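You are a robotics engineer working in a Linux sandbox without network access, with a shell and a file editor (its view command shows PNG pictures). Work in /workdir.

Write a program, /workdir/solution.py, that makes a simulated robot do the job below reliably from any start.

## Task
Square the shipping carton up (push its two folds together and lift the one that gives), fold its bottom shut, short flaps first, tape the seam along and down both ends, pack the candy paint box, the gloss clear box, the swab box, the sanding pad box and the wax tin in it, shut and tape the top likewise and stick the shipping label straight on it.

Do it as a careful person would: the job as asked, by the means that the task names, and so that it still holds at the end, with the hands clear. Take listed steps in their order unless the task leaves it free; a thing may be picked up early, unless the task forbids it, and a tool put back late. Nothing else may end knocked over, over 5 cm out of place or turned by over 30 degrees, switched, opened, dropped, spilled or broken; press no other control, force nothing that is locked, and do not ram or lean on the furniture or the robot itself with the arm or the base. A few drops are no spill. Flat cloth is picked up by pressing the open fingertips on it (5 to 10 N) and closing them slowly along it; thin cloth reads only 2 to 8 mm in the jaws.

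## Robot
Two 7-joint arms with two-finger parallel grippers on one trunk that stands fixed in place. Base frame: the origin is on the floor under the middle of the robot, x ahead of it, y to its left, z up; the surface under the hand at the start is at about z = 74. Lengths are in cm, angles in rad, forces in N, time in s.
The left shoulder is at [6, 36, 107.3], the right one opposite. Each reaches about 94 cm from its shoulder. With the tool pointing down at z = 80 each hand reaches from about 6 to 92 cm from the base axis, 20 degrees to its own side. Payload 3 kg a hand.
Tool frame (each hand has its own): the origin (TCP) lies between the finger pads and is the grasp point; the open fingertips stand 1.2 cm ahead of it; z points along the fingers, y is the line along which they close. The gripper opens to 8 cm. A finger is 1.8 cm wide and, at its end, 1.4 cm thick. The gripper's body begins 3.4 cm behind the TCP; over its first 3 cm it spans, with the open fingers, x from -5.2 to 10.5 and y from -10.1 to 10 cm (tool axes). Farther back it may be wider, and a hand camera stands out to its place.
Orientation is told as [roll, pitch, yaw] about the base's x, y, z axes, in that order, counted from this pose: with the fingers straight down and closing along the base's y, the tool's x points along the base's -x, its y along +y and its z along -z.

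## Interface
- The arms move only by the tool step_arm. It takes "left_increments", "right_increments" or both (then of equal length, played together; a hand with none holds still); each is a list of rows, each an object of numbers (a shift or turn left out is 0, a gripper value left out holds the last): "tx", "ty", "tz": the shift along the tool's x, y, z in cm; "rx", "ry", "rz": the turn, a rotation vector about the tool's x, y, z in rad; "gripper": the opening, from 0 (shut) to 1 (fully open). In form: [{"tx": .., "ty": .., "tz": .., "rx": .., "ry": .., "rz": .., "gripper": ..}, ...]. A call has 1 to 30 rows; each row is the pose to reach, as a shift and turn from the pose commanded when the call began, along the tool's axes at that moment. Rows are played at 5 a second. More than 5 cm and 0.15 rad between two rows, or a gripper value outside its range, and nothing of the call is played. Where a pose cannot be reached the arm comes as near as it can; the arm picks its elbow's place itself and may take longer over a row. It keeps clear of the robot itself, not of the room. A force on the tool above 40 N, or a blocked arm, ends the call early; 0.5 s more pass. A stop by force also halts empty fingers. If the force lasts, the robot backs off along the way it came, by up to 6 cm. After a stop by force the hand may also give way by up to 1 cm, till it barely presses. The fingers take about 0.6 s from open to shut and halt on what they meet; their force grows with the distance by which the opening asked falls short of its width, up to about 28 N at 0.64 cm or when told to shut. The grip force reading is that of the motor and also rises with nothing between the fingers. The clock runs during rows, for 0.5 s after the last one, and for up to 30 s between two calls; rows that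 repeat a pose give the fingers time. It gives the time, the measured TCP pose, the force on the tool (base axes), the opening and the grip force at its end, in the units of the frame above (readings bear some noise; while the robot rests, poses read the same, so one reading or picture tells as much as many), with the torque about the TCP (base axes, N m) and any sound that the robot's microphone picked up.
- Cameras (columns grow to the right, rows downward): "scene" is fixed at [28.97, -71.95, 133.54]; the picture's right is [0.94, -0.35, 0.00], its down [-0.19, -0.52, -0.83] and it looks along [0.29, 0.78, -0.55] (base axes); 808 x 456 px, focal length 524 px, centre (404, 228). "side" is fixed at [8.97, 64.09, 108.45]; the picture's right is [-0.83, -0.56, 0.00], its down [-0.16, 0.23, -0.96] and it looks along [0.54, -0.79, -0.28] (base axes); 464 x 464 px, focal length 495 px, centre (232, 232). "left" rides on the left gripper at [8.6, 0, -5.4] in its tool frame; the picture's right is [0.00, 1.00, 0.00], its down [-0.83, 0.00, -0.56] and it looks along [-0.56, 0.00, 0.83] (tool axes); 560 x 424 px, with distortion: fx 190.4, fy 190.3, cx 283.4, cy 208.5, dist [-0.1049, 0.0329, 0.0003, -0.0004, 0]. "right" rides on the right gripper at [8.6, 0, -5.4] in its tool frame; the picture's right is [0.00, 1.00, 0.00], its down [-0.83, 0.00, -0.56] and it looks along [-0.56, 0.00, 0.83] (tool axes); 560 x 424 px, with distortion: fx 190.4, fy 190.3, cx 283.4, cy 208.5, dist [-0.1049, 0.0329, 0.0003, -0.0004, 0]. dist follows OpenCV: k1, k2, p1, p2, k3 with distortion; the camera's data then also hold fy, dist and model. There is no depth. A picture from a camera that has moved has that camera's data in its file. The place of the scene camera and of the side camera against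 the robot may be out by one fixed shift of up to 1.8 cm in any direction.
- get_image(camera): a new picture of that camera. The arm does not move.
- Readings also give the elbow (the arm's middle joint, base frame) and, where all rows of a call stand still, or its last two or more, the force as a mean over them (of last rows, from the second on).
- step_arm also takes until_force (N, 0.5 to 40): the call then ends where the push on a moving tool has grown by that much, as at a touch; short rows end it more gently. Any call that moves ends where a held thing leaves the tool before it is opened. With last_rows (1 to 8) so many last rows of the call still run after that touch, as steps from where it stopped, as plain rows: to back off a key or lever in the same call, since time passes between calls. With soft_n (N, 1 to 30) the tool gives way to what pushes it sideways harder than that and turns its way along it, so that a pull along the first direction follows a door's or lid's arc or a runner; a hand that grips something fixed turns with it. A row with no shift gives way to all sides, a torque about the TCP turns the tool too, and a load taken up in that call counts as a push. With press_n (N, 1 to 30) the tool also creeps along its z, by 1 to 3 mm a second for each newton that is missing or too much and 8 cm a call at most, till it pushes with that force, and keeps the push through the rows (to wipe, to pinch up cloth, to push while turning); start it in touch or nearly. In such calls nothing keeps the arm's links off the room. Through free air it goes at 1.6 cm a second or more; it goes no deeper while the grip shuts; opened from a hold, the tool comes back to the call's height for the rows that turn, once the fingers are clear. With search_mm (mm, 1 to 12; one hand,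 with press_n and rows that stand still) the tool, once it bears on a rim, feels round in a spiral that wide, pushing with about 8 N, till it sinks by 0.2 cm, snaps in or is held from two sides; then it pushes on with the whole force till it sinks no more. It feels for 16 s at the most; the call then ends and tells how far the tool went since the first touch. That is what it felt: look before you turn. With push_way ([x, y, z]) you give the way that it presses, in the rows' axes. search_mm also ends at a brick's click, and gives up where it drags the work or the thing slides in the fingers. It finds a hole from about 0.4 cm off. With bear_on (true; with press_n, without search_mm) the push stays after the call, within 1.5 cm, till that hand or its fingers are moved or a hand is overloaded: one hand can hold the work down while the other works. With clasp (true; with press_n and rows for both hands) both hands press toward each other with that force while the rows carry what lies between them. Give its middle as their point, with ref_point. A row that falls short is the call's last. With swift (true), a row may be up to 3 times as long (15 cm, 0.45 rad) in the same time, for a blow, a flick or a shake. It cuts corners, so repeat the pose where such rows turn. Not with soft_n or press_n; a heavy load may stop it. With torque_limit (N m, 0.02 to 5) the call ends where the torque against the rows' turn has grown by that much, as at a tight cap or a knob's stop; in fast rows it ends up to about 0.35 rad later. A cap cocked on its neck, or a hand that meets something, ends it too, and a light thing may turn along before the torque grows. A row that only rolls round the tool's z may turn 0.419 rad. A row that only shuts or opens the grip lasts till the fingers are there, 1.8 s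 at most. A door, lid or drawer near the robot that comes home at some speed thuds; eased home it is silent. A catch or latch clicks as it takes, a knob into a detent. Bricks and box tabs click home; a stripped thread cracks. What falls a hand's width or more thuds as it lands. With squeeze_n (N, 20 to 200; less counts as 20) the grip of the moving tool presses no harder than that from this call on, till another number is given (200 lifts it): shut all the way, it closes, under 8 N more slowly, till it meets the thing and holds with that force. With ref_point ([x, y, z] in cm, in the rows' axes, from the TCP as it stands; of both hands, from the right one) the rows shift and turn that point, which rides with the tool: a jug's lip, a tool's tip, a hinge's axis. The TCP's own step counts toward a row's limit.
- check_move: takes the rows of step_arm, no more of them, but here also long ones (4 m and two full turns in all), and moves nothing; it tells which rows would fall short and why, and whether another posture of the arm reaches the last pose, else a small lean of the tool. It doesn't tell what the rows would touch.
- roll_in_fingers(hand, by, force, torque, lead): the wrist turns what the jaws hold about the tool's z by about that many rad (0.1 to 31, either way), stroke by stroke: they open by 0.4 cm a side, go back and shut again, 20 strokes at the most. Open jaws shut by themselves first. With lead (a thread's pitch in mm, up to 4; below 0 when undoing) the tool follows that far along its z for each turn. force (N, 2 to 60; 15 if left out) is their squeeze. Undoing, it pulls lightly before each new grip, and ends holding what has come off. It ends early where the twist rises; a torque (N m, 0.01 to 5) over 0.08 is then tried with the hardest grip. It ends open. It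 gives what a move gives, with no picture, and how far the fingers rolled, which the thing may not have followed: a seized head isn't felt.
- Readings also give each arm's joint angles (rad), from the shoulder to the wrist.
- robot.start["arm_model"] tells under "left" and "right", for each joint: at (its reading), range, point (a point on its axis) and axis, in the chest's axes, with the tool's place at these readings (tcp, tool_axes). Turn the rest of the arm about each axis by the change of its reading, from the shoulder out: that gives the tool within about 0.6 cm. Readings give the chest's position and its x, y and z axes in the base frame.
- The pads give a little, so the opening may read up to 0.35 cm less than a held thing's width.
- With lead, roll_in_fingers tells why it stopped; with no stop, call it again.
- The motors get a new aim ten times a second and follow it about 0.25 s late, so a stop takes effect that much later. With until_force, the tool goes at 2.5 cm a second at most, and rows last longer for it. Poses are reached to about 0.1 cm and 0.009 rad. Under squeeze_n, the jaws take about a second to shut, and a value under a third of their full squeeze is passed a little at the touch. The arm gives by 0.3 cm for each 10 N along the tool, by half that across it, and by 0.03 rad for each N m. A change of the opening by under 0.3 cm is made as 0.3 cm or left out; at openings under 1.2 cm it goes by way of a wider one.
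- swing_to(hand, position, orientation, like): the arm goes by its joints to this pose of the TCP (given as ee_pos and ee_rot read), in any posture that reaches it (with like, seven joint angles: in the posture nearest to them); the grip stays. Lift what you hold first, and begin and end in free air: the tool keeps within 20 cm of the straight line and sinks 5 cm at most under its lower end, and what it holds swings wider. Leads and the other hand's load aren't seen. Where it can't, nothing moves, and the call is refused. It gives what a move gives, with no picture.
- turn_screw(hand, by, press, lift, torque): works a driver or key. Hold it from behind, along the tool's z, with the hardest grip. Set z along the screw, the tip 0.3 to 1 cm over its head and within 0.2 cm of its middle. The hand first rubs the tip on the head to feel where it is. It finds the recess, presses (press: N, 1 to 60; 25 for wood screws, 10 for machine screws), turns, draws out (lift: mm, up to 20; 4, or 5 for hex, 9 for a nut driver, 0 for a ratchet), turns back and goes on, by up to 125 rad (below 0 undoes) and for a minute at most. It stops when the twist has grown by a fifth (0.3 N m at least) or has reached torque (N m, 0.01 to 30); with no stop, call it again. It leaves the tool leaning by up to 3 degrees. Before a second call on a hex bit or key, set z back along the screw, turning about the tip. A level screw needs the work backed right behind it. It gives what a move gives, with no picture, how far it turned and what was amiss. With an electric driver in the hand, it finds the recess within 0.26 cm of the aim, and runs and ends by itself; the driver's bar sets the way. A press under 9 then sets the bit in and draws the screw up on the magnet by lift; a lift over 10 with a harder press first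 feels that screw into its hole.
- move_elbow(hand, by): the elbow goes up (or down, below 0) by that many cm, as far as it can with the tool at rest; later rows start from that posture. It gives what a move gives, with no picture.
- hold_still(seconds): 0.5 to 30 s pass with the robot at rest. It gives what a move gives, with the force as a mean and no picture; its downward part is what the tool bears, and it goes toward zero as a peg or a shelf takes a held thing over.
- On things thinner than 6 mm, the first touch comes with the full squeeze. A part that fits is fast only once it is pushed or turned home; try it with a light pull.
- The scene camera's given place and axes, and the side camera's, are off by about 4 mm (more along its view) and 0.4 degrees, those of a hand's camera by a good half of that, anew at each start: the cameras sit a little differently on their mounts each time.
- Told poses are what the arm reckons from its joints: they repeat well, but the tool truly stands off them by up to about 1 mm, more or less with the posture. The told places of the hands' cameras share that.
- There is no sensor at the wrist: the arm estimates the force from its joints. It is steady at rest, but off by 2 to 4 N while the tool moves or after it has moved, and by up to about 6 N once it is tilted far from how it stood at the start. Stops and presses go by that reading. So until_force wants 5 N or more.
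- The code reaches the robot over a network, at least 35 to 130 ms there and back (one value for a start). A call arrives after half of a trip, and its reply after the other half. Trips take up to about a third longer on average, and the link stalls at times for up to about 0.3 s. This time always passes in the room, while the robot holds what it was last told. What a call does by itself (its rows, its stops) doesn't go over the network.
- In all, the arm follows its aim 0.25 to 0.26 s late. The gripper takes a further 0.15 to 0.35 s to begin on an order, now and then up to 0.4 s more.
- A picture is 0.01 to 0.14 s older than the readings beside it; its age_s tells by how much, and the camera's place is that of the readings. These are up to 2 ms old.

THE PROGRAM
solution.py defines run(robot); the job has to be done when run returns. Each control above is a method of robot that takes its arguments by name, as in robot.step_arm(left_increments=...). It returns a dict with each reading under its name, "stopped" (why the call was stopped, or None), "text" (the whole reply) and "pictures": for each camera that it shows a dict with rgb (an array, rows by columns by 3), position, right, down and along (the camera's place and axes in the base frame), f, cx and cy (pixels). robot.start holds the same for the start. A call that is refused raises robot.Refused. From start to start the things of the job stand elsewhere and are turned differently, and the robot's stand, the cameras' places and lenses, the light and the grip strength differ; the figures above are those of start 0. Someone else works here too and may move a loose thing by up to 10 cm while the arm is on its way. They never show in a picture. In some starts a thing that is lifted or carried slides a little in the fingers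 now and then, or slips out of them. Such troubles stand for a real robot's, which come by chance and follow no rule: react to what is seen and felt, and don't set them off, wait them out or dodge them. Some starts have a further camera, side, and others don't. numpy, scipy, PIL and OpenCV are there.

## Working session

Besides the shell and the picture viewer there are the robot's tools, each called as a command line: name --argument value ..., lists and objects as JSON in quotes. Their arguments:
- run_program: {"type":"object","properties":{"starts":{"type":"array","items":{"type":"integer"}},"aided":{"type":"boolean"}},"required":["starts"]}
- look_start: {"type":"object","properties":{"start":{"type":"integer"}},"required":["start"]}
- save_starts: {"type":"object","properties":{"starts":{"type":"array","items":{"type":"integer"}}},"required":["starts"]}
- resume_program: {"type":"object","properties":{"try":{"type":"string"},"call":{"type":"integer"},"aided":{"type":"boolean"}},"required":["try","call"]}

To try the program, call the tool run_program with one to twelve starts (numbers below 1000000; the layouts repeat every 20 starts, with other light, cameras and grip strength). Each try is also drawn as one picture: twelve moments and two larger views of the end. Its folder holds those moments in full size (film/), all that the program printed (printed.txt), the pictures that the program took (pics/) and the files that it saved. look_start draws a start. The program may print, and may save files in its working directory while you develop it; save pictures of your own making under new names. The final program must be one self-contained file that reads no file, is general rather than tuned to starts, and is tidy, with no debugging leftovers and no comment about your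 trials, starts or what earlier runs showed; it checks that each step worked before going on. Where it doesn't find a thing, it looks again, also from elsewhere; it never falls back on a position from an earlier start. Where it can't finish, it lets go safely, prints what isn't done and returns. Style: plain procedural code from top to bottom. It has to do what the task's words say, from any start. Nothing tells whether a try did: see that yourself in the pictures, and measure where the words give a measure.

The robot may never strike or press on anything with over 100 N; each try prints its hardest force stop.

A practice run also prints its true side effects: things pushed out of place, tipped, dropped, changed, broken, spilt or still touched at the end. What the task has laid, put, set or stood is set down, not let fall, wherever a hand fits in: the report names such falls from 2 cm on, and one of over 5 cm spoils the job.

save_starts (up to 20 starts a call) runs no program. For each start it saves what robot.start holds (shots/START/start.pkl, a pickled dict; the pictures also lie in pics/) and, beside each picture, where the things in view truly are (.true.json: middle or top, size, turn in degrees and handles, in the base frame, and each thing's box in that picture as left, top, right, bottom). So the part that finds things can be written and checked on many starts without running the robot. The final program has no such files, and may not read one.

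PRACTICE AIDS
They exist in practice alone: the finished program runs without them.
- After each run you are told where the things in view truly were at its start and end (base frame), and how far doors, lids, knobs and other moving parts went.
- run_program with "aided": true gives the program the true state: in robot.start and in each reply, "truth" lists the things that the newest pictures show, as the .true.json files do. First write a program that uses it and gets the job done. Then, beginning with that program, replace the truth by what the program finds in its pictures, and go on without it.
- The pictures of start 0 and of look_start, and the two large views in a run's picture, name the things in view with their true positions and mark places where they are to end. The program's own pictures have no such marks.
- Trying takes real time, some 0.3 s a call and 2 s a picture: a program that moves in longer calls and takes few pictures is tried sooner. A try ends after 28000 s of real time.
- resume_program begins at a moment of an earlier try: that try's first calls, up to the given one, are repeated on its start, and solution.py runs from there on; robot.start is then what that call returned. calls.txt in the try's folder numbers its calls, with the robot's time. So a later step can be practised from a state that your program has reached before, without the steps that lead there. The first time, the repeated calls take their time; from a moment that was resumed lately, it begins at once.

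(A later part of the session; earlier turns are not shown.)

```bash
cd /workdir; cat fin/f_tape.py
```

```text
# ---------------------------------------------------------------- the tape gun

GUN_HOLD = axes([sin(31), 0, -cos(31)], X)    # the right hand's axes in the gun's frame


def holding_gun(origin, frame):
    """The right hand's pose that puts the gun at this pose."""
    return origin + frame @ GUN_GRIP, frame @ GUN_HOLD


def at_gun(place, above=0.0):
    return holding_gun(at_height(place, GUN_HEIGHT + above), rot(Z, place[2]))


def rolling(point, along, lean):
    """The right hand's pose with the gun's roller at a point and its handle trailing by lean."""
    forward, to_roll = along * sin(lean) - Z * cos(lean), -along * cos(lean) - Z * sin(lean)
    frame = np.column_stack([forward, to_roll, np.cross(forward, to_roll)])
    return holding_gun(point - frame @ GUN_ROLLER, frame)


def holds_gun():
    return abs(opening('right') - GUN_WIDTH) < 1


def hub_in_fingers():
    """How far the hub of the held gun is seen from where it belongs, along the tool's z and x."""
    (tcp, tool), pads = measured('right'), np.column_stack([Z, X, Y])
    view = seen_from(look('right', 8), tcp, tool @ pads)
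    seen, quality = match([view], 'red', [(face - GUN_GRIP) @ GUN_HOLD @ pads for face in GUN_HUB], (0, 0, 0), 4, 0, 0.5)
    LOG('hub', seen[:2], quality, opening('right'), SLIP())
    return seen if quality > 0.4 else np.full(3, np.inf)


def gun_sits_well():
    return holds_gun() and near(hub_in_fingers(), state.hub, 0.7, 1)


def find_gun():
    """Search the right half of the bench for the gun. Gives its place and its attitude."""
    looks = {(attitude, yaw): gun_looks(attitude, yaw)
             for attitude in ('hub up', 'hub down', 'on edge') for yaw in (-120, 0, 120)}
    place, (attitude, yaw), views = find(
        'the tape gun', lambda target, higher: [look_from('right', view_pose(target, -X, 6, 106 + higher))],
        looks, GUN_AREA + [9, -4, 0], 29, 60, 0.33, step=1.5)
    if attitude == 'hub up' and match(views, *looks[attitude, yaw], place, 0, 0)[1] < 0.45:
        raise Trouble('the tape gun was not seen clearly')
    return place + Z * yaw, attitude


def over_gun(place, way, above, camera):
    """Fingers down on the gun's handle, way in front of its middle, the camera to the gun's front (1) or rear (-1)."""
    forward = rot(Z, place[2]) @ X
    return at_height(place, GUN_HEIGHT + 0.5 + above) + forward * way, axes(-Z, camera * forward)


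def grip_gun_from_above(place, attitude, way, camera):
    """Gives the place where the gun was gripped."""
    def hover(place):
        return over_gun(place, 5 - 2.6 * camera, 14, camera)

    travel('right', hover(place), 'down', roll=-half_turns(place[2] + 90 * (camera + 1)))
    place = close_in('the tape gun', 'right', hover, *gun_looks(attitude), place, 20, 4.4)
    move('right', over_gun(place, way, 6, camera))
    move('right', over_gun(place, way, -0.7 * (way < 0), camera), step=1.5, until_force=10)
    set_grip('right', 0)
    if not holds_gun():
        raise Trouble('the tape gun is not in the fingers')
    return place


def carry_gun(place, attitude, goal):
    """Carry the lying gun low over the bench to a goal, turning it about its middle as far as the wrist allows."""
    turn = np.clip(half_turns(goal[2] - place[2]), -100, 100)
    camera, way = -1 if abs(half_turns(place[2] + turn / 2)) < 90 else 1, 5.5 if attitude == 'hub up' else 3.9
    place = grip_gun_from_above(place, attitude, way, camera)
    middle = at_height(goal, 0) + rot(Z, goal[2]) @ X * 9
    stops = [place] + [middle - rot(Z, yaw) @ X * 9 + Z * yaw for yaw in (place[2], place[2] + turn)]
    if follow([{'right': over_gun(stop, way, 10, camera)} for stop in stops], step=2, turn=0.1, may_stop=True):
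        move('right', over_gun(stops[-1], way, -0.2, camera), step=0.8, until_force=12, may_stop=True)
    release_gun()


def ease_gun_over(place):
    """Push the gun that stands on the edge of its roll over on to its side plate."""
    yaw = np.clip(half_turns(place[2]), -165, 135)
    poses = [(at_height(place, TABLE + z) + rot(Z, place[2]) @ [10, aside, 0], rot(Z, yaw) @ DOWN)
             for aside, z in ((6, 24), (6, 7.7), (4.2, 7.7), (0.5, 10.6), (-3, 11), (-3, 24))]
    travel('right', poses[0], 'down', roll=-yaw)
    set_grip('right', 0)
    follow([{'right': pose} for pose in poses[1:-1]], step=1, until_force=10, may_stop=True)
    move('right', poses[-1], grip=4.4)


def release_gun():
    set_grip('right', 4.4)
    shift('right', Z * 12, step=2, squeeze_n=200)


def over_lane(way, tilt):
    """The pose from which the gun hangs over the lane, with the fingers tilted along it."""
    lane = rot(Z, GUN_LANE[2])
    return at_height(GUN_LANE, GUN_HEIGHT + 30) + lane @ X * way, lane @ rot(Y, -tilt) @ DOWN


def tip_gun_over(direction, turning):
    """Stand the hanging gun on its roller and lay it down. The hand goes up (1) or down (-1) the lane on an arc,
    and turns its fingers down between two angles of it."""
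    shift('right', -Z * 16, step=0.5, until_force=6, may_stop=True)
    start, towards = measured('right'), rot(Z, GUN_LANE[2]) @ X * direction
    radius = start[0][2] - GUN_HEIGHT - 0.5
    LOG('touch', start[0], FF())
    follow([{'right': (start[0] + (towards * sin(angle) + Z * (cos(angle) - 1)) * radius,
                       between(start, over_lane(0, 0), np.interp(angle, turning, (0, 1)))[1])}
            for angle in np.linspace(0, 90, 31)[1:]], until_force=22, may_stop=True)
    LOG('laid', measured('right')[0], FF(), opening('right'))
    release_gun()


def flip_gun(place):
    """Lift the gun that lies hub down by the end of its handle, so that it hangs, and lay it down the other way."""
    grip_gun_from_above(place, 'hub down', -3.6, 1)
    for pose in over_lane(2, -20), over_lane(10, 55):
        move('right', pose, step=1.5, turn=0.06, squeeze_n=20)
        LOG('flip', SLIP(), TR().get('red tape gun', {}).get('tilt'), opening('right'))
    tip_gun_over(-1, (40, 80))


def fit_handle(views, place, height, pitch, scales):
    """Narrow down the place, height and pitch of the gun's handle, by ever smaller steps."""
    for scale in scales:
        slants = [(height + 4.5 * scale * up, pitch + 30 * scale * tip) for up in (-1, 0, 1) for tip in (-1, 0, 1)]
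        fits = {slant: match(views, 'red', handle_shape(*slant), place, 26 * scale ** 2, 90 * scale, 1.6 * scale)
                for slant in slants}
        (height, pitch), (place, quality) = max(fits.items(), key=lambda fit: fit[1][1])
    LOG('handle', place, height, pitch, quality, [TR().get('red tape gun', {}).get(k) for k in ('handles', 'yaw', 'tilt')])
    if quality < 0.3:
        raise Trouble('the tape gun was not found')
    return place, height, pitch


def free_gun():
    """Take the gun by the middle of its handle off whatever it leans on, and lay it on the bench."""
    def on_handle(place, height, pitch, above=0.0):
        frame = rot(Z, place[2]) @ rot(Y, pitch)
        return at_height(place, height) + frame @ Z * above, frame @ DOWN

    area, free = GUN_AREA + [17, 4, 0], GUN_AREA + [9, -2, 0]
    views = [look_from('right', view_pose(area + Y * aside, -X, back, 112)) for aside, back in ((-10, 12), (10, 12), (0, -8))]
    handle = fit_handle(views, area, 82.5, 0, (1, 0.6, 0.3))
    travel('right', on_handle(*handle, 14), 'down', roll=-handle[0][2])
    handle = fit_handle(views + [look('right')], *handle, (0.4, 0.2))
    move('right', on_handle(*handle, 5), grip=5.6)
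    move('right', on_handle(*handle), step=1, until_force=10, may_stop=True)
    set_grip('right', 0)
    stops = [handle[0], at_height(free, handle[0][2]), free]
    if follow([{'right': on_handle(stop, 97, 0)} for stop in stops], step=1.5, turn=0.08, may_stop=True):
        move('right', on_handle(free, GUN_HEIGHT + 0.3, 0), step=0.8, until_force=12, may_stop=True)
    release_gun()


def tidy_gun(rest, distance, turn):
    """See that the gun lies hub up near a place. Gives its place."""
    flipping = GUN_LANE + rot(Z, GUN_LANE[2]) @ X * 9 + Z * 180
    for _ in range(10):
        try:
            place, attitude = find_gun()
            if attitude == 'on edge':
                ease_gun_over(place)
            elif attitude == 'hub down' and near(place, flipping, 3, 15):
                flip_gun(place)
            elif attitude == 'hub down':
                carry_gun(place, attitude, flipping)
            elif near(place, rest, distance, turn):
                return place
            else:
                carry_gun(place, attitude, rest)
        except Trouble as trouble:
            print(f'The tape gun does not lie flat: {trouble}')
            release_gun()
            free_gun()
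    raise Trouble('the tape gun could not be put back')


def lay_gun(place):
    """Set the gun down at a place, if it is still in the fingers, and take the hand off it."""
    if holds_gun():
        move('right', at_gun(place, -0.3), step=0.8, until_force=12, may_stop=True)
    release_gun()


def reach_for_gun():
    """Hover over the gun, with the elbow out to the side. Gives the gun's place."""
    place = tidy_gun(GUN_AREA, 15, 35)
    swing_elbow()
    travel('right', at_gun(place, 14), 'at gun')
    return close_in('the tape gun', 'right', lambda place: at_gun(place, 8), *gun_looks('hub up'), place, 30, 4.4)


def lift_gun(place):
    """Pick the gun up by the front of its handle. True if it sits well in the fingers."""
    if not move('right', at_gun(place), step=1.5, until_force=10, may_stop=True):
        return False
    set_grip('right', 0)
    state.hub = hub_in_fingers()
    return near(state.hub, np.zeros(3), 1.5, 1) and shift('right', Z * 12, step=1.5, may_stop=True) and gun_sits_well()


def take_gun():
    """Gives the place where the gun lay."""
    rest = place = reach_for_gun()
    for _ in range(4):
        if lift_gun(place):
            return rest
        lay_gun(place)
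        park('right')
        place = reach_for_gun()
    raise Trouble('the tape gun could not be held')


def put_gun_back(rest):
    """Bring the gun back from the taping. If it has slid to the end of its handle, it is laid down from there."""
    try:
        if holds_gun() and near(hub_in_fingers(), state.hub, 2.5, 1):
            travel('right', at_gun(rest, 14), 'at gun', rise=8)
            lay_gun(rest)
        elif holds_gun():
            travel('right', over_lane(-10, 45), 'gun hanging', rise=6)
            tip_gun_over(1, (0, 45))
    except Trouble as trouble:
        if holds_gun():
            raise
        print(f'The tape gun slipped out of the fingers: {trouble}')
    park('right')
    tidy_gun(rest, 3, 15)


# ---------------------------------------------------------------- taping

def hold_flaps(place, top):
    """Hold both long flaps shut at their left end."""
    along = rot(Z, place[2]) @ Y
    spot, holding = at_height(place, top) + along * 9.5, axes(-Z * cos(23) - along * sin(23), along)
    travel('left', tip_at(spot + Z * 14, holding), 'on flaps')
    check_carton(['left'], standing_shape(top, 90, HALF_SHUT), place)
    move('left', tip_at(spot + Z * 7, holding), grip=5.6)
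    move('left', tip_at(spot + Z * 0.8, holding), step=1)
    move('left', tip_at(spot - Z * 0.4, holding), step=0.2)
    LOG('held', FF())


def run_tape(place, top):
    """Run the tape up the right wall, along the seam and down the left wall."""
    middle, (across, along, _) = at_height(place, top), rot(Z, place[2]).T
    posture = 'taping high' if top == TOP_INVERTED else 'taping low'

    def gun(way, height, lean):
        return rolling(middle + along * way + Z * height, along, lean)

    def hop(*spots):
        for spot in spots:
            move_exactly('right', gun(*spot), step=1, turn=0.1)

    def pressing(towards, newtons):
        """What press_n has to ask for, the gun being clear, so that the roller presses with so many newtons."""
        return {'towards': towards, 'press': max(1.0, newtons - force('right') @ towards)}

    def roll_on(start, end, towards, press, settle=0):
        state.aim['right'] = gun(*start)
        count = int(max(np.hypot(*np.subtract(end, start)[:2]) / 0.7, abs(end[2] - start[2]) / 3.5)) + 1
        spots = [start] * settle + list(np.linspace(start, end, count + 1)[1:])
        follow([{'right': gun(*spot)} for spot in spots], press_n=float(press),
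               push_way=(gun(*np.mean([start, end], axis=0))[1].T @ towards).tolist())
        LOG_ROLL(end, middle, place[2], press)

    travel('right', gun(-18, TOP_INVERTED - top - 3, 42), posture, rise=7)
    if not gun_sits_well():
        raise Trouble('the tape gun slid in the fingers')
    move('right', gun(-15.5, -3.6, 45))
    hop((-14.3, -3.6, 45))
    roll_on((-14.3, -3.6, 45), (-14.3, -0.5, 45), **pressing(along, 10), settle=12)
    hop((-14.6, 0, 45), (-13.4, 1.8, 30), (-11.4, 1.9, 17))
    down = pressing(-Z, 14)
    roll_on((-11.4, 1.9, 17), (-3, 1.9, 8), **down, settle=8)
    shift('left', Z * 1.5, step=0.5)
    shift('left', along * 3 + Z * 8)
    move('left', (np.array([62.0, 42.0, 112.0]), state.aim['left'][1]))
    spots = np.linspace((-3, 1.9, 8), (11.3, 1.9, -45), 5)
    for start, end in zip(spots, spots[1:]):
        roll_on(start, end, **down)
    hop((11.5, 2.6, -45), (14.1, 1.6, -60), (14.4, -0.9, -72))

    holding, corner = axes(-Z - across / 2, across), middle + along * 9 + across * 6
    travel('left', tip_at(corner + across * 10 + along * 6 + Z * 8, holding), 'over gun')
    move('left', tip_at(corner + Z * 2, holding), grip=0)
    move('left', tip_at(corner - Z * 0.5, holding), step=0.5)
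    roll_on((14.4, -0.9, -72), (14.4, -4.6, -72), **pressing(-along, 10), settle=10)
    hop((14.8, -4.6, -72), (14.6, -4.6, -36))
    roll_on((14.6, -4.6, -36), (14.6, -4.65, -36), **pressing(-along, 7), settle=10)    # the blade cuts the tape
    hop((15.2, -4.6, -40))
    shift('left', Z * 3)
    shift('left', across * 10 + along * 6 + Z * 6)
    park('left')
    follow([{'right': gun(*spot)} for spot in np.linspace((16, 6, -40), (-19, 6, 0), 6)], step=3)


def tape_seam(top):
    place = find_standing(top)[0]
    park('right')
    hold_flaps(place, top)
    rest = take_gun()
    try:
        run_tape(place, top)
    except Trouble:
        back_off('left')
        park('left')
        shift('right', Z * 12, step=1, may_stop=True)
        raise
    finally:
        put_gun_back(rest)
    place, _, views = find_standing(top)
    if min(tape_along(views, place, top)) < TAPE_SHOWS:
        raise Trouble('the tape does not cover the seam and both ends')
```

```bash
cd /workdir; cat fin/h_label.py fin/i_run.py fin/dev.py fin/t2.py; cat pk.py sum.py lg.sh calls.sh
```

```text
# ---------------------------------------------------------------- the label

def pinching(forward, pitch):
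    """Fingers that point forward and down by pitch, one above the other."""
    return axes(forward * cos(pitch) - Z * sin(pitch), np.cross(forward, Z))


def at_label(place, ahead, above):
    """The right hand's pose at the free end of the label on its feeder."""
    forward = rot(Z, place[2]) @ X
    return at_height(place, LABEL_HEIGHT + above) + forward * (ahead - LABEL / 2), pinching(forward, 36)


def take_label():
    """Pinch the label's free end and peel it off the feeder."""
    shape = label_shape(LABEL_HEIGHT)
    place = find('the label', lambda target, higher: [look_from('right', view_pose(target, -X, 8, 100 + higher))],
                 {'label': ('white', shape)}, LABEL_AREA, 13, 45, 0.4)[0]
    travel('right', at_label(place, -8, 10), 'at label', rise=5)
    place = close_in('the label', 'right', lambda place: at_label(place, -5, 6), 'white', shape, place, 30, 4.4)
    move('right', at_label(place, -3, 0.6), step=2)
    move('right', at_label(place, 0.9, 0.6), step=0.8, until_force=10)
    move('right', at_label(place, 1, 1.1), grip=1.6, step=0.2)
    set_grip('right', 0)
    follow([{'right': at_label(place, ahead, above)} for ahead, above in ((-3, 5.1), (-5, 15.1))], step=0.6)
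    if match([look('right')], 'white', shape, place, 2, 15)[1] > 0.4:
        set_grip('right', 4.4)
        raise Trouble('the label stayed on the feeder')


def label_in_fingers(view):
    """The place of the held label in its own plane, from the TCP."""
    tcp, tool = measured('right')
    sheet = np.column_stack([tool[:, 2], -tool[:, 0], -tool[:, 1]]) @ rot(Y, 8)    # the label droops
    seen, quality = match([seen_from(view, tcp, sheet)], 'white', label_shape(0), (5, 0, 0), 3, 30, 0.5)
    LOG('in fingers', seen, quality)
    if quality < 0.35:
        raise Trouble('the label is not in the fingers')
    return seen


def lay_label(place):
    """Lay the held label down beside the seam, free end first. Gives the carton's place."""
    def laying(slope, above=0.0):
        across, along, _ = rot(Z, place[2]).T
        centre = rot(Z, -held[2]) @ at_height(held, 0)
        end = at_height(place, TOP_UPRIGHT) + along * LABEL_END[0] + across * (LABEL_END[1] + centre[1])
        return (end + (centre[0] + LABEL / 2 - 0.4) * (Z * sin(slope) - along * cos(slope)) + Z * above,
                pinching(along, 40) @ rot(Y, held[2]))

    held = np.array([5.1, 0, 0])
    travel('right', laying(50, 5), 'labelling')
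    LOG_LABEL('over', place)
    view = look('left')
    held = label_in_fingers(view)
    seen, quality = match([view], 'card', standing_shape(TOP_UPRIGHT, 90, 90), place, 12, 20)
    LOG(' hover', seen - place, quality)
    if quality > 0.25 and not near(seen, place, 1, 3):
        place = seen
    move('right', laying(50, 5))
    follow([{'right': laying(50, 0.8)}] + [{'right': laying(slope)} for slope in np.linspace(46, 12.5, 8)], step=0.5)
    LOG_LABEL('laid', place)
    return place


def press_label(place):
    """Hold the laid label down, let go of it, and press it on along its length."""
    across, along, _ = rot(Z, place[2]).T
    end = at_height(place, TOP_UPRIGHT) + along * LABEL_END[0] + across * LABEL_END[1]
    pressing = axes(-Z * cos(23) - along * sin(23), along)
    travel('left', tip_at(end + along * 2 + Z * 10, pressing), 'on flaps')
    move('left', tip_at(end - along * 2 + Z * 1.5, pressing), grip=2.8)
    move('left', tip_at(end - along * 2 + Z * 0.1, pressing), step=0.4)
    set_grip('right', 0.8)
    shift('right', -along * 3 + Z * 0.6, step=0.3)
    shift('right', -along * 12 + Z * 10)
    LOG_LABEL('free', place)
    for way in 1.2, 4.2, 7.2, 10.2:
        shift('left', Z * 1.5)
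        move('left', tip_at(end - along * way + Z * 1.2, pressing))
        move('left', tip_at(end - along * way + Z * 0.05, pressing), step=0.4)
        LOG('dab', FF())
    shift('left', Z * 3)
    shift('left', Z * 12 + along * 20)


def stick_label():
    place = find_standing(TOP_UPRIGHT, LABEL_SPOT, 1.3)[0]
    take_label()
    press_label(lay_label(place))
    place, _, views = find_standing(TOP_UPRIGHT, LABEL_SPOT, 12)
    label, quality = match(views, 'white', label_shape(TOP_UPRIGHT), place + Z * 90, 10, 30)
    LOG('label', label - place, quality)
    LOG_LABEL('end', place)
    across, along, _ = at_height(label - place, 0) @ rot(Z, place[2])
    if quality < 0.3 or abs(label[2] - place[2] - 90) > 8 or abs(across) > 5.5 or abs(along) > 6.5:
        raise Trouble('the label is not straight on the carton')


# ---------------------------------------------------------------- the job

STEPS = [('square the carton up', square_up),
         ('stand it on its top flaps', stand_up),
         ('fold the bottom shut', fold_flaps, TOP_INVERTED),
         ('tape the bottom', tape_seam, TOP_INVERTED),
         ('turn the carton over', turn_over),
         *[('pack the ' + good.name, pack, good) for good in GOODS],
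         ('fold the top shut', fold_flaps, TOP_UPRIGHT),
         ('tape the top', tape_seam, TOP_UPRIGHT),
         ('stick the label on', stick_label)]


def attempt(name, step, *arguments):
    """Run a step, and after trouble clear the hands and run it again. True if it worked."""
    for _ in range(6):
        try:
            LOG_STEP(name)
            step(*arguments)
            return True
        except (Trouble, state.robot.Refused) as trouble:
            print(f'Trouble while trying to {name}: {trouble}')
            LOG_TROUBLE(trouble)
        try:
            for hand in HANDS:
                back_off(hand)
            for hand in HANDS:
                park(hand)
        except Trouble as trouble:
            print(f'Trouble while clearing the hands: {trouble}')
    return False


def run(robot):
    state.robot, state.last, state.arms = robot, robot.start, robot.start['arm_model']
    state.aim = {hand: measured(hand) for hand in HANDS}
    state.grey = {hand: grey_of(robot.start['pictures'][hand]) for hand in HANDS}
    state.bias = np.zeros(3)
    for done, step in enumerate(STEPS):
        if not attempt(*step):
            print('Not done: ' + '; '.join(name for name, *_ in STEPS[done:]) + '.')
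            return
    print('The carton is packed, taped and labelled.')

import builtins, pickle, traceback
def LOG(*a):
    with open('log.txt','a') as f: builtins.print(*[np.round(np.array(x,float),2).tolist() if isinstance(x,(np.ndarray,float,np.floating)) else x for x in a],file=f)
state.truth,state.heard,state.count,state.known,state.tag=[], '', 0, {}, ''
def NOTE(truth):
    if truth is None: return
    state.truth=truth
def TR(): return {t['name']:t for t in state.truth}
def LOG_HEARD(reply):
    NOTE(reply.get('truth'))
    state.heard += ' '.join(line[7:] for line in reply['text'].split('\n') if line.startswith('heard'))
def look(hand, width=None):
    r=state.robot.get_image(camera=hand); NOTE(r.get('truth')); picture=r['pictures'][hand]; state.count+=1
    pickle.dump(dict(pic=picture,truth=r.get('truth'),tool=measured(hand),hand=hand,grey=state.grey[hand],width=width or opening(hand)),open(f'v{state.count:03d}_{state.tag}_{hand}.pkl','wb'))
    return view_from(picture, state.grey[hand], width or opening(hand))
def SHOT(cam='scene'):
    r=state.robot.get_image(camera=cam); NOTE(r.get('truth')); return r['pictures'][cam]
def QQ(h): return np.round(state.last[h+'_joint angles'],2).tolist()
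def FF(): return f"L{state.last['left_wrist_force']} R{state.last['right_wrist_force']}".replace(' ','').replace('R',' R')
def THETA(): return [t['now'] if 'back' not in n else round(180-t['now'],1) for n,t in TR().items() if n.endswith('wall')][:1]
def FLAPS():
    return ' '.join(f"{n[16:].replace(' flap','').replace('bottom','B').replace('top','T').replace('front','f').replace('back','b').replace('left','l').replace('right','r').replace(' ','')}={t['now']:.0f}" for n,t in sorted(TR().items()) if 'flap' in n)
def TRUE_PLACE(name):
    T=TR()
    if 'carton' in name:
        W={n.split()[2]:np.array(t['centre']) for n,t in T.items() if n.endswith('wall')}; c=T.get('shipping carton')
        if 'left' in W and 'right' in W and THETA()[0]>80:
            d=W['left']-W['right']; d*=np.sign(d[1]); return np.r_[((W['left']+W['right'])/2)[:2],np.degrees(np.arctan2(-d[0],d[1]))]
        if c and c['foot_top_z'][1]<75: return np.r_[(np.array(c['centre'])+rot(Z,c['yaw'])@X*8.5)[:2],c['yaw']+90]
        if c and 'back' in W: return np.r_[((W['back']+c['centre'])/2)[:2],(c['yaw']+180)%180-90]
        return None
    for n,t in T.items():
        if n.endswith(name.replace('the ','')):
            return np.r_[(t['handles'][0] if 'gun' in n else t['centre'])[:2],t['yaw']+(90 if 'label' in n else 0)]
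def ERR(name,place):
    t=TRUE_PLACE(name)
    if t is None: return ''
    e=place-t; e[2]=0 if 'tin' in name else (e[2]+90)%180-90
    return f'err {np.round(e,1).tolist()}'.replace(', ',',')
def LOG_FIT(name,best,fits):
    LOG(f' v{state.count}',name[-12:],best,str(np.round(fits[best][0],1).tolist()).replace(' ',''),'q',' '.join(f'{q:.2f}'[1:] for _,q in fits.values()),ERR(name,fits[best][0]),*([THETA(),FLAPS()] if 'carton' in name and state.truth else []))
def LOG_HOVER(tag,hands,faces,place,colour='card'):
    V=[look(h) for h in hands]; a,qa=match(V,colour,faces,place,1,2); b,qb=match(V,colour,faces,place,12,20)
    LOG(f' v{state.count} hover',tag,np.round(a-place,1),round(float(qa),2),np.round(b-place,1),round(float(qb),2))
def LOG_AT(good,shape,place,turns):
    a,qa=match([look('left')],good.colour,shape,place,3,20*turns,.5); LOG(f' v{state.count} at',np.round(a-place,1),round(float(qa),2),ERR(good.name,place))
def LOG_STEP(name):
    state.tag=name.replace('the ','').replace(' ','')[:9]; LOG('##',name,state.last['time_s'],'call',getattr(state,'calls',''),state.heard); state.heard=''
def LOG_TROUBLE(e):
    LOG('EXC',' < '.join(f'{f.name}:{f.line[:50]}' for f in traceback.extract_tb(e.__traceback__)[::-1][:4]),repr(e))
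    LOG('   ',state.last['time_s'],*[f"{h} {state.last[h+'_ee_pos']} {QQ(h)} w{opening(h)}" for h in HANDS],FF(),state.heard)
def WHERE(middle,yaw):
    p,R=measured('right'); return rot(Z,yaw).T@(p+R@GUN_HOLD.T@(GUN_ROLLER-GUN_GRIP)-middle)
def SLIP():
    g=TR().get('red tape gun')
    if not g: return ''
    p,R=measured('right'); return np.round(GUN_HOLD@R.T@(np.array(g['centre'])-p)+GUN_GRIP-[9.38,1.69,0],1)
def LOG_ROLL(end,middle,yaw,press):
    LOG(' roll',np.round(WHERE(middle,yaw),1),round(press,1),np.round(rot(Z,yaw).T@force('right'),0),state.heard.replace('rip, ','').replace('rip',''),SLIP(),MARGIN('right')); state.heard=''
def MARGIN(h):
    lo,hi=np.transpose(state.arms[h]['range']); q=np.array(state.last[h+'_joint angles']); m=np.minimum(q-lo,hi-q); return f'q{m.argmin()+1}:{m.min():.2f}'
def LOG_LABEL(tag,place,*a):
    SHOT(); t=TR().get('shipping label')
    LOG(' label',tag,t and f"{np.round(rot(Z,place[2]).T@(np.array(t['centre'])-at_height(place,TOP_UPRIGHT)),1).tolist()} yaw {t['yaw']-place[2]:.1f} tilt {t['tilt']} z {t['foot_top_z']}",FF())
def INIT(robot):
    state.robot,state.last=robot,robot.start
    state.arms=robot.start.get('arm_model',ARM0); state.aim={h:measured(h) for h in HANDS}
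    state.bias=np.zeros(3)
    state.grey={h:grey_of(robot.get_image(camera=h)['pictures'][h]) for h in HANDS}
def STEPS_FROM(robot,first,last=99):
    INIT(robot)
    for step in STEPS[first:last]:
        if not attempt(*step): break
main=JOB=run
def run(robot):
    try: main(robot)
    except Exception as e: LOG_TROUBLE(e); LOG(traceback.format_exc()[-600:])
    LOG('## end',state.last['time_s'])
def LOG_MATCH(colour,d,q):
    import sys
    if sys._getframe(2).f_code.co_name in ('pack','take_label'): LOG(' match',colour,np.round(d,1),round(float(q),2))
def GUN(tag):
    SHOT(); g=TR().get('red tape gun'); f=TR().get('label feeder'); LOG('gun',tag,state.last['time_s'],g and (g['centre'],g['yaw'],g['tilt'],g['handles']),f and f['centre'],state.heard); state.heard=''
def main(robot):
    INIT(robot); park('left'); park('right')
    rest=find_gun()[0]; SHOT(); F=np.array(TR()['label feeder']['centre']); F[2]=0
    for goal in (F+[0,-3,-90],F+[-17,-16,45]):
        place=grip_gun_from_above(find_gun()[0],'hub up',5.5,-1)
        follow([{'right':over_gun(p,5.5,16,-1)} for p in (place,goal)],step=2,turn=.1)
        move('right',over_gun(goal,5.5,7,-1),step=.8,until_force=6,may_stop=True); release_gun(); wait(2); GUN('leant')
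        tidy_gun(rest,3,15); GUN('back')
#!/usr/bin/env python3
# pk.py x0 y0 x1 y1 zoom run:n ...
import pickle,glob,cv2,sys,numpy as np
x0,y0,x1,y1=map(int,sys.argv[1:5]); z=float(sys.argv[5]); ims=[]
for a in sys.argv[6:]:
    r,n=a.split(':'); f=glob.glob(f'/workdir/runs/{r}*/v{int(n):03d}_*.pkl')[0]
    i=cv2.resize(pickle.load(open(f,'rb'))['pic']['rgb'][y0:y1,x0:x1],None,fx=z,fy=z,interpolation=cv2.INTER_CUBIC).copy()
    cv2.putText(i,a,(4,14),0,.5,(255,255,0),1); ims.append(i)
per=max(1,1400//ims[0].shape[1])
while len(ims)%per and len(ims)>per: ims.append(0*ims[0])
cv2.imwrite('/workdir/tmp/o.png',np.vstack([np.hstack(ims[k:k+per]) for k in range(0,len(ims),per)])[:,:,::-1])
#!/usr/bin/env python3
# short digest of the last N runs
import sys,glob,re,os
n=int(sys.argv[1]) if len(sys.argv)>1 else 1
runs=sorted(glob.glob('/workdir/runs/*'),key=lambda d:(int(d.split('/')[-1].split('_')[0]),d))[-n:]
num=lambda s:[float(x) for x in re.findall(r'-?\d+\.?\d*(?:e-?\d+)?',s)]
for d in runs:
    print('==',d.split('/')[-1]); step=''; shown=''
    if not os.path.exists(d+'/log.txt'): print(open(d+'/printed.txt').read()[-900:]); continue
    def P(s):
        global shown
        print((f'[{step}] ' if shown!=step else '  ')+s.strip().replace(', ',',')[:int(os.environ.get('W',170))]); shown=step
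    L=open(d+'/log.txt').read().split('\n')
    for k,l in enumerate(L):
        if l.startswith('## '):
            heard=l.split('call')[-1].strip() if 'call' in l else ''
            if re.sub('snap|rip|[, ]','',heard): P('heard '+heard)
            step=re.sub(r'the ','',l[3:].split(' call')[0])
            if l.startswith('## end'): print('  '+l)
        elif l.startswith('EXC'): P('EXC '+' < '.join(x.split(':')[0].strip() for x in l[4:].split(' < '))+' '+l[l.find('Trouble(',l.rfind(' < ')):][-110:] if 'Trouble' in l else l[-200:])
        elif l.startswith('!! refused'):
            if ' 1 [' not in l and ' 0.9 [' not in l: P(l)
        elif l.startswith('!!'):
            if 'row 18 (right' not in l: P(l.split('; the commanded')[0].replace('the force on the tool changed by as much as was asked','touch'))
        elif re.match(r' v\d+ .* q ',l):
            q=sorted(num(l.split(' q ')[1].split('err')[0].split('[')[0].replace('.','0.').replace('00.','0.')),reverse=True)
            e=num(l.split('err')[1].split(']')[0]) if 'err' in l else [0,0,0]
            lim=.33 if 'carton' in l else .45
            if q[0]<lim or max(abs(e[0]),abs(e[1]))>(1.3 if 'carton' in l else .95) or abs(e[2])>2.2: P(l)
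        elif l.startswith('hub'):
            v=num(l)
            if len(v)<7 or max(map(abs,v[-3:]))>.9 or v[2]<.6: P(l)
        elif l.startswith(' roll'):
            v=num(l.split(' q')[0].split(']')[-2]); m=float(l.split(':')[-1])
            if (len(v)==3 and max(map(abs,v))>.95) or m<.1: P(l)
        elif l.startswith(' hover') or l.startswith(' match'):
            v=num(l)
            if 'white' in l:
                if v[-1]>.25: P(l)
            elif max(abs(v[0]),abs(v[1]))>(1 if 'hover' in l else .4) or v[-1]<.33: P(l)
        elif l.startswith('tape shows'):
            v=num(l); m=min([max(a,b) for a,b in zip(v[:7],v[9:16])]+[v[7],v[17]])
            if 'tape' in step and m<.2: P(l)
        elif l.startswith('set '):
            if abs(num(l)[2])>.5: P(l)
        elif l.startswith('in fingers'):
            v=num(l)
            if abs(v[0]-5.1)>.6 or abs(v[1])>.5 or abs(v[2])>2 or v[3]<.5: P(l)
        elif l.startswith(' label end'): P(l.split(' L[')[0])
        elif l.startswith('Traceback') or 'Error' in l: P(l)
    pr=[x for x in open(d+'/printed.txt').read().split('\n') if x.strip()]
    print('  >',pr[-1][:100] if pr else '')
#!/bin/bash
# lg.sh run from-regex to-regex
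sed 's/, /,/g' /workdir/runs/$1/log.txt | sed -n "/$2/,/$3/p" | grep -Ev "${X:-^$}" | cut -c1-${W:-170} | head -${N:-40}
#!/bin/bash
awk -v a=$2 -v b=$3 '$2>=a && $2<=b {k=($4=="step_arm"?"S":$4=="swing_to"?"W":$4=="get_image"?"I":"H"); if(n++%8==0) printf "\n#%s@%s:",$1,$2; printf " %s%.1f",k,$2-p} {p=$2} END{print ""}' /workdir/runs/$1/calls.txt
```

```bash
cd /workdir; ./pk.py 0 0 560 424 1.2 075_start11:45 075_start11:46 075_start11:47 075_start11:48; N=30 ./lg.sh 075_start11 "## pack the candy" "## end"
```

```text
## pack the candy paint box 591.0 call  
 v44 the carton (0,0) [50.9,-10.1,9.5] q .45 .41 .27 .29 .33 err [-0.2,-0.1,0.3] [88.7] bT=1 fT=1 lT=0 rB=90 rT=-0
 v45 dy paint box good [39.5,23.1,8.0] q .77 err [-0.1,-0.2,0.0]
 v46 dy paint box near [41.8,21.0,7.1] q .89 err [-0.8,0.5,1.1]
 v47 dy paint box near [43.6,19.4,6.1] q .91 err [-0.0,-0.1,0.1]
 v48 dy paint box near [43.5,19.4,6.1] q .91 err [-0.1,-0.1,0.1]
!! stopped in row 5 (left hand): the force on the tool changed by as much as was asked; the commanded pose now lies on the row's line,as far along as the tool got []
EXC follow:raise Trouble('a move ended early: ' + (stop or 'o < move:return follow([{hand: pose}],**options) < pack:move('left',taking(place),step=1.5,until_force= < atte
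    626.5 left [43.63,19.42,78.19] [0.25,0.3,0.12,2.66,-0.18,0.19,0.66] w6.38 right [46.22,-22.48,113.0] [0.22,-0.42,0.1,2.35,0.04,1.21,-0.92] w6.0 L[-0.1,1.0,-0.7] R[0.6
## pack the candy paint box 635.6 call  
 v50 the carton (0,0) [50.9,-10.1,9.4] q .44 .41 .27 .29 .33 err [-0.2,-0.1,0.2] [88.7] bT=1 fT=1 lT=0 rB=90 rT=-0
 v51 dy paint box good [43.5,19.3,5.8] q .64 err [-0.1,-0.2,-0.2]
 v52 dy paint box near [43.6,19.4,6.1] q .91 err [-0.0,-0.1,0.1]
!! stopped in row 5 (left hand): the force on the tool changed by as much as was asked; the commanded pose now lies on the row's line,as far along as the tool got []
EXC follow:raise Trouble('a move ended early: ' + (stop or 'o < move:return follow([{hand: pose}],**options) < pack:move('left',taking(place),step=1.5,until_force= < atte
    659.9 left [43.65,19.36,78.17] [0.23,0.3,0.14,2.66,-0.19,0.18,0.65] w6.38 right [46.22,-22.47,113.01] [0.22,-0.42,0.09,2.35,0.04,1.21,-0.91] w6.0 L[-1.0,0.3,0.5] R[0.
## pack the candy paint box 669.5 call  
 v54 the carton (0,0) [50.9,-10.1,9.4] q .45 .41 .27 .29 .33 err [-0.2,-0.1,0.2] [88.7] bT=1 fT=1 lB=90 lT=0 rT=-0
 v55 dy paint box good [43.5,19.3,5.8] q .63 err [-0.1,-0.2,-0.2]
 v56 dy paint box near [43.6,19.4,6.1] q .91 err [-0.0,-0.1,0.1]
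!! stopped in row 5 (left hand): the force on the tool changed by as much as was asked; the commanded pose now lies on the row's line,as far along as the tool got []
EXC follow:raise Trouble('a move ended early: ' + (stop or 'o < move:return follow([{hand: pose}],**options) < pack:move('left',taking(place),step=1.5,until_force= < atte
    693.4 left [43.42,19.39,78.22] [0.25,0.3,0.13,2.66,-0.19,0.19,0.66] w6.36 right [46.2,-22.47,112.99] [0.22,-0.42,0.09,2.35,0.04,1.21,-0.92] w6.0 L[-0.6,0.4,-0.4] R[0.
## pack the candy paint box 702.4 call  
 v58 the carton (0,0) [50.9,-10.1,9.4] q .46 .41 .27 .29 .33 err [-0.2,-0.1,0.2] [88.7] bT=1 fT=1 lT=0 rB=90 rT=-0
 v59 dy paint box good [43.5,19.3,5.8] q .64 err [-0.1,-0.2,-0.2]
 v60 dy paint box near [43.6,19.4,6.1] q .91 err [-0.0,-0.1,0.1]
!! stopped in row 5 (left hand): the force on the tool changed by as much as was asked; the commanded pose now lies on the row's line,as far along as the tool got []
EXC follow:raise Trouble('a move ended early: ' + (stop or 'o < move:return follow([{hand: pose}],**options) < pack:move('left',taking(place),step=1.5,until_force= < atte
    726.0 left [43.71,19.42,78.19] [0.24,0.3,0.13,2.66,-0.19,0.19,0.66] w6.38 right [46.26,-22.48,113.02] [0.22,-0.42,0.09,2.35,0.04,1.21,-0.91] w6.0 L[0.0,0.2,1.9] R[1.0
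```

View /workdir/tmp/o.png

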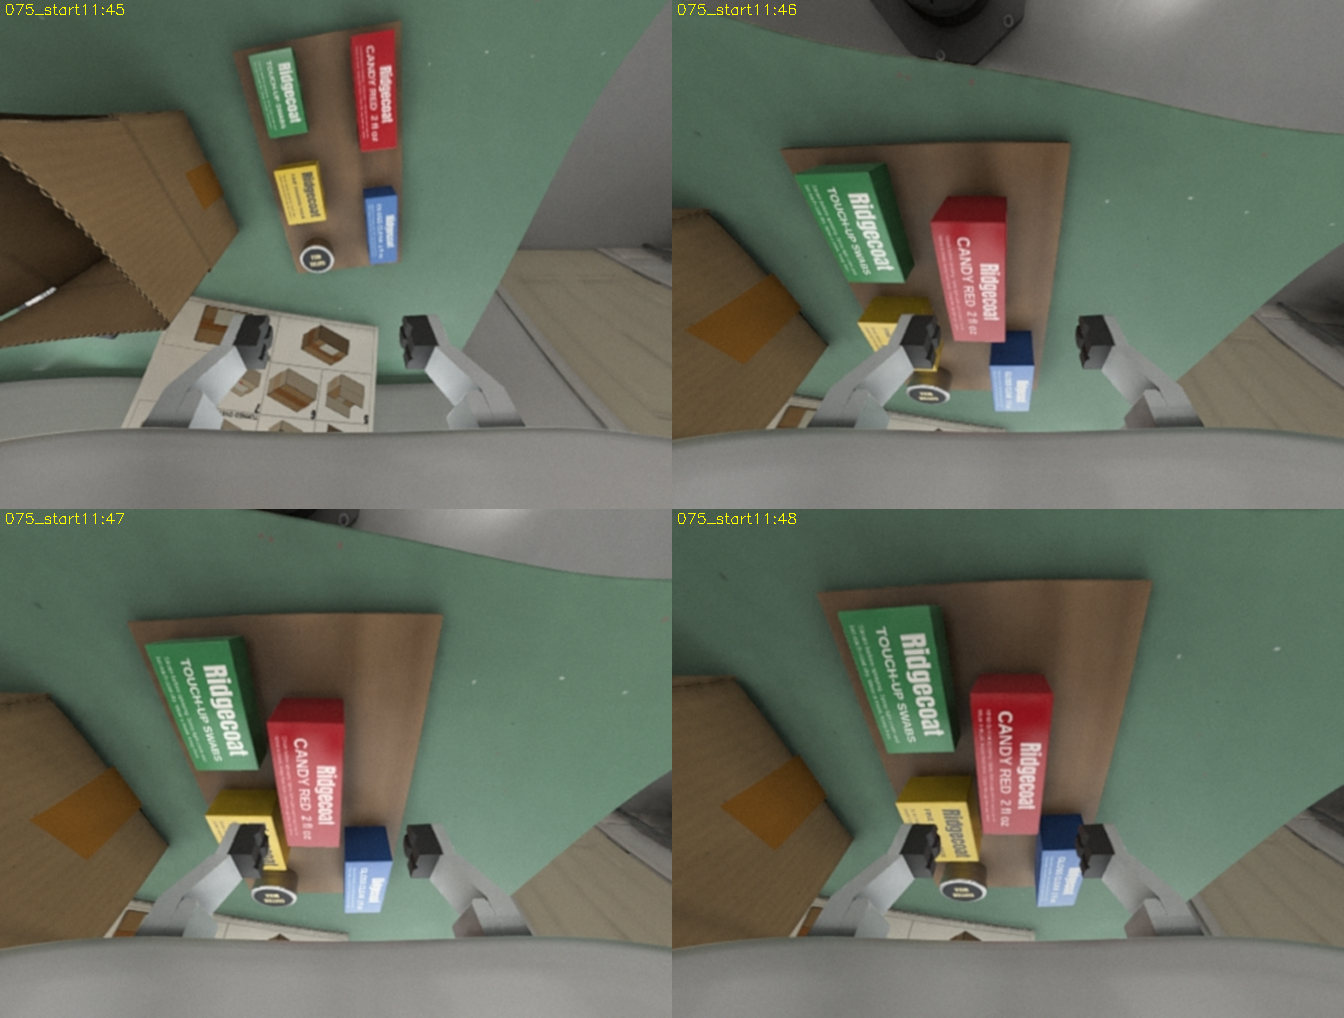

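```bash
cd /workdir; ./pk.py 100 0 460 300 1.9 075_start13:100 075_start13:101; N=40 X="^hub|^ v" ./lg.sh 075_start13 "## tape the top" "EXC"; grep -h "^set" runs/07[45]_*/log.txt | cut -c1-26 | paste - - - - - | sed 's/, /,/g; s/ L.*\t/\t/' | head -0; for r in runs/07[45]_*; do echo -n "$(basename $r) "; grep "^set" $r/log.txt | sed 's/ L.*//; s/set //; s/, /,/g' | tr '\n' ' '; echo; done
```

```text
## tape the top 1036.0 call  
 hover [0.06,0.28,0.24] 0.58
held L[0.3,-1.4,20.1] R[0.9,-0.4,0.6]
 roll [0.1,-12.0,-0.8] 10.1 [-0.0,-4.0,-4.0]  [-0.3,0.6,-0.1] q2:0.24
 roll [-0.0,-2.6,1.2] 7.8 [2.0,-0.0,5.0]  [0.1,0.0,-0.0] q4:0.30
 roll [0.1,0.9,1.2] 7.8 [-0.0,-2.0,13.0]  [-0.0,0.1,-0.0] q4:0.36
 roll [0.0,4.1,1.2] 7.8 [-1.0,-0.0,7.0]  [0.0,0.0,0.0] q7:0.44
 roll [0.1,7.7,1.1] 7.8 [2.0,-1.0,0.0]  [-0.0,0.1,-0.0] q7:0.52
 roll [0.0,11.3,1.1] 7.8 [-1.0,1.0,-1.0]  [-0.0,0.1,0.0] q7:0.68
 roll [-0.1,13.0,-4.8] 9.1 [-0.0,7.0,-3.0] snap,snap, [0.1,-0.2,-0.0] q2:0.71
 roll [0.0,13.6,-4.7] 8.7 [1.0,4.0,-3.0] snap [-0.0,-0.1,0.0] q7:0.47
tape shows [0.19,0.21,0.21,0.21,0.23,0.25,-0.01,0.31,0.2] [0.29,0.33,0.39,0.48,0.57,0.63,-0.01,-0.01,0.37]
EXC tape_seam:raise Trouble('the tape does not cover the seam an < attempt:step(*arguments) Trouble('the tape does not cover the seam and both ends')
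## tape the top 1239.8 call  
 hover [0.0,0.22,0.47] 0.53
held L[-4.6,0.2,18.3] R[-0.2,-1.4,0.9]
 roll [0.0,-12.7,-0.9] 9.2 [1.0,-4.0,-5.0]  [-0.3,0.3,-0.2] q2:0.25
 roll [-0.1,-2.5,0.7] 9.7 [2.0,-1.0,6.0]  [-0.1,-0.1,-0.1] q4:0.30
 roll [0.2,0.9,0.8] 9.7 [2.0,-1.0,14.0]  [-0.1,-0.3,-0.1] q4:0.35
 roll [-0.1,4.1,0.8] 9.7 [1.0,0.0,8.0]  [-0.3,0.1,-0.2] q7:0.45
 roll [-0.0,7.7,0.8] 9.7 [1.0,-0.0,1.0]  [-0.4,0.0,-0.2] q7:0.53
 roll [-0.0,11.3,0.8] 9.7 [2.0,-1.0,-1.0]  [-0.4,0.1,-0.1] q7:0.69
 roll [-0.2,12.4,-4.6] 10.9 [4.0,9.0,-2.0] snap, [-0.3,-0.2,-0.2] q2:0.72
 roll [0.1,13.4,-4.7] 8.2 [-1.0,6.0,-3.0] snap [-0.5,-0.1,-0.2] q7:0.48
!! stopped in row 18 (right hand): the force on the tool changed by as much as was asked; the commanded pose now lies on the row's line,as far along as the tool got []
tape shows [0.18,0.2,0.2,0.2,0.22,0.24,0.23,0.37,0.2] [0.28,0.32,0.37,0.45,0.56,0.62,0.67,0.69,0.39]
## stick the label on 1427.2 call  
clasp 11.95 8.44
down L[-2.6,10.4,2.6] R[-3.0,-9.3,2.5]
bias [0.05,-0.02,0.54]
 match white [2.5,-1.1,-0.3] 0.2
 label over [-4.2,0.4,8.7] yaw 0.2 tilt 51 z [89.0,97.5] L[-1.4,-1.1,0.6] R[1.1,1.0,-0.1]
in fingers [5.56,0.34,0.0] 0.6
 hover [-0.06,0.09,-0.36] 0.52
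 label laid [-3.8,-2.0,1.2] yaw 0.2 tilt 0 z [84.5,86.9] L[-1.0,-0.6,0.4] R[-0.3,0.0,5.2]
 label free [-3.8,-2.4,0.0] yaw 0.2 tilt 0 z [84.5,84.6] L[-4.7,-0.4,12.5] R[0.5,1.7,-1.2]
dab L[-4.2,-0.7,11.0] R[0.1,1.9,-0.1]
dab L[-2.7,-0.3,11.8] R[-1.4,2.2,0.5]
dab L[-2.9,0.6,11.8] R[-1.2,1.4,0.9]
dab L[-3.0,0.5,11.5] R[-0.9,1.1,1.1]
074_start1 [0.02,0.1,-0.04] [0.09,-0.07,0.22] [-0.02,-0.01,-0.0] [0.06,-0.08,0.09] [0.01,0.04,-0.04] 
074_start10 [-0.12,-0.11,0.16] [0.06,-0.12,0.2] [-0.09,-0.06,0.07] [0.06,0.02,0.01] [-0.02,0.01,-0.01] 
074_start3 [0.07,-0.02,0.08] [0.14,-0.13,0.12] [-0.03,0.03,0.02] [-0.03,0.01,0.2] [0.07,-0.03,0.1] 
074_start7 
074_start8 [-0.04,-0.01,-0.07] [0.06,-0.01,0.21] [0.0,-0.06,0.25] [0.13,-0.07,0.02] [0.19,-0.07,0.06] 
074_start9 [0.2,0.07,0.08] [-0.02,-0.0,0.12] [0.04,-0.08,0.27] [0.01,0.01,0.07] [-0.03,0.03,0.02] 
075_start11 
075_start12 [0.09,0.11,-0.08] [0.02,-0.07,0.15] [-0.08,-0.09,0.09] [-0.01,-0.14,2.18] [0.11,0.02,0.1] 
075_start13 [0.09,-0.04,0.16] [0.08,-0.09,0.13] [-0.0,-0.07,0.08] [-0.07,0.02,0.13] [-0.03,-0.01,0.14] 
075_start14 [-0.06,-0.01,0.01] [0.28,-0.08,0.15] [-0.02,-0.1,0.34] [0.12,-0.07,2.06] [0.1,0.02,0.05] 
075_start15 [-0.11,-0.08,0.06] [0.0,-0.07,0.14] [0.08,0.08,-0.0] [0.02,-0.07,0.2] [0.1,-0.03,0.04] 
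075_start16 [-0.09,0.04,-0.03] [0.04,-0.05,0.14] [-0.08,-0.01,0.01] [0.02,0.0,0.07] [0.09,-0.06,0.12] 
075_start6 [-0.06,-0.01,0.06] [0.14,-0.05,0.25] [0.06,0.02,0.06] [0.16,-0.06,0.06] [0.08,0.02,0.06] 
075_start7 [0.14,0.13,-0.04] [-0.2,0.02,0.11] [-0.07,-0.04,0.03] [0.08,-0.09,0.09] [0.02,0.05,-0.04] 
```

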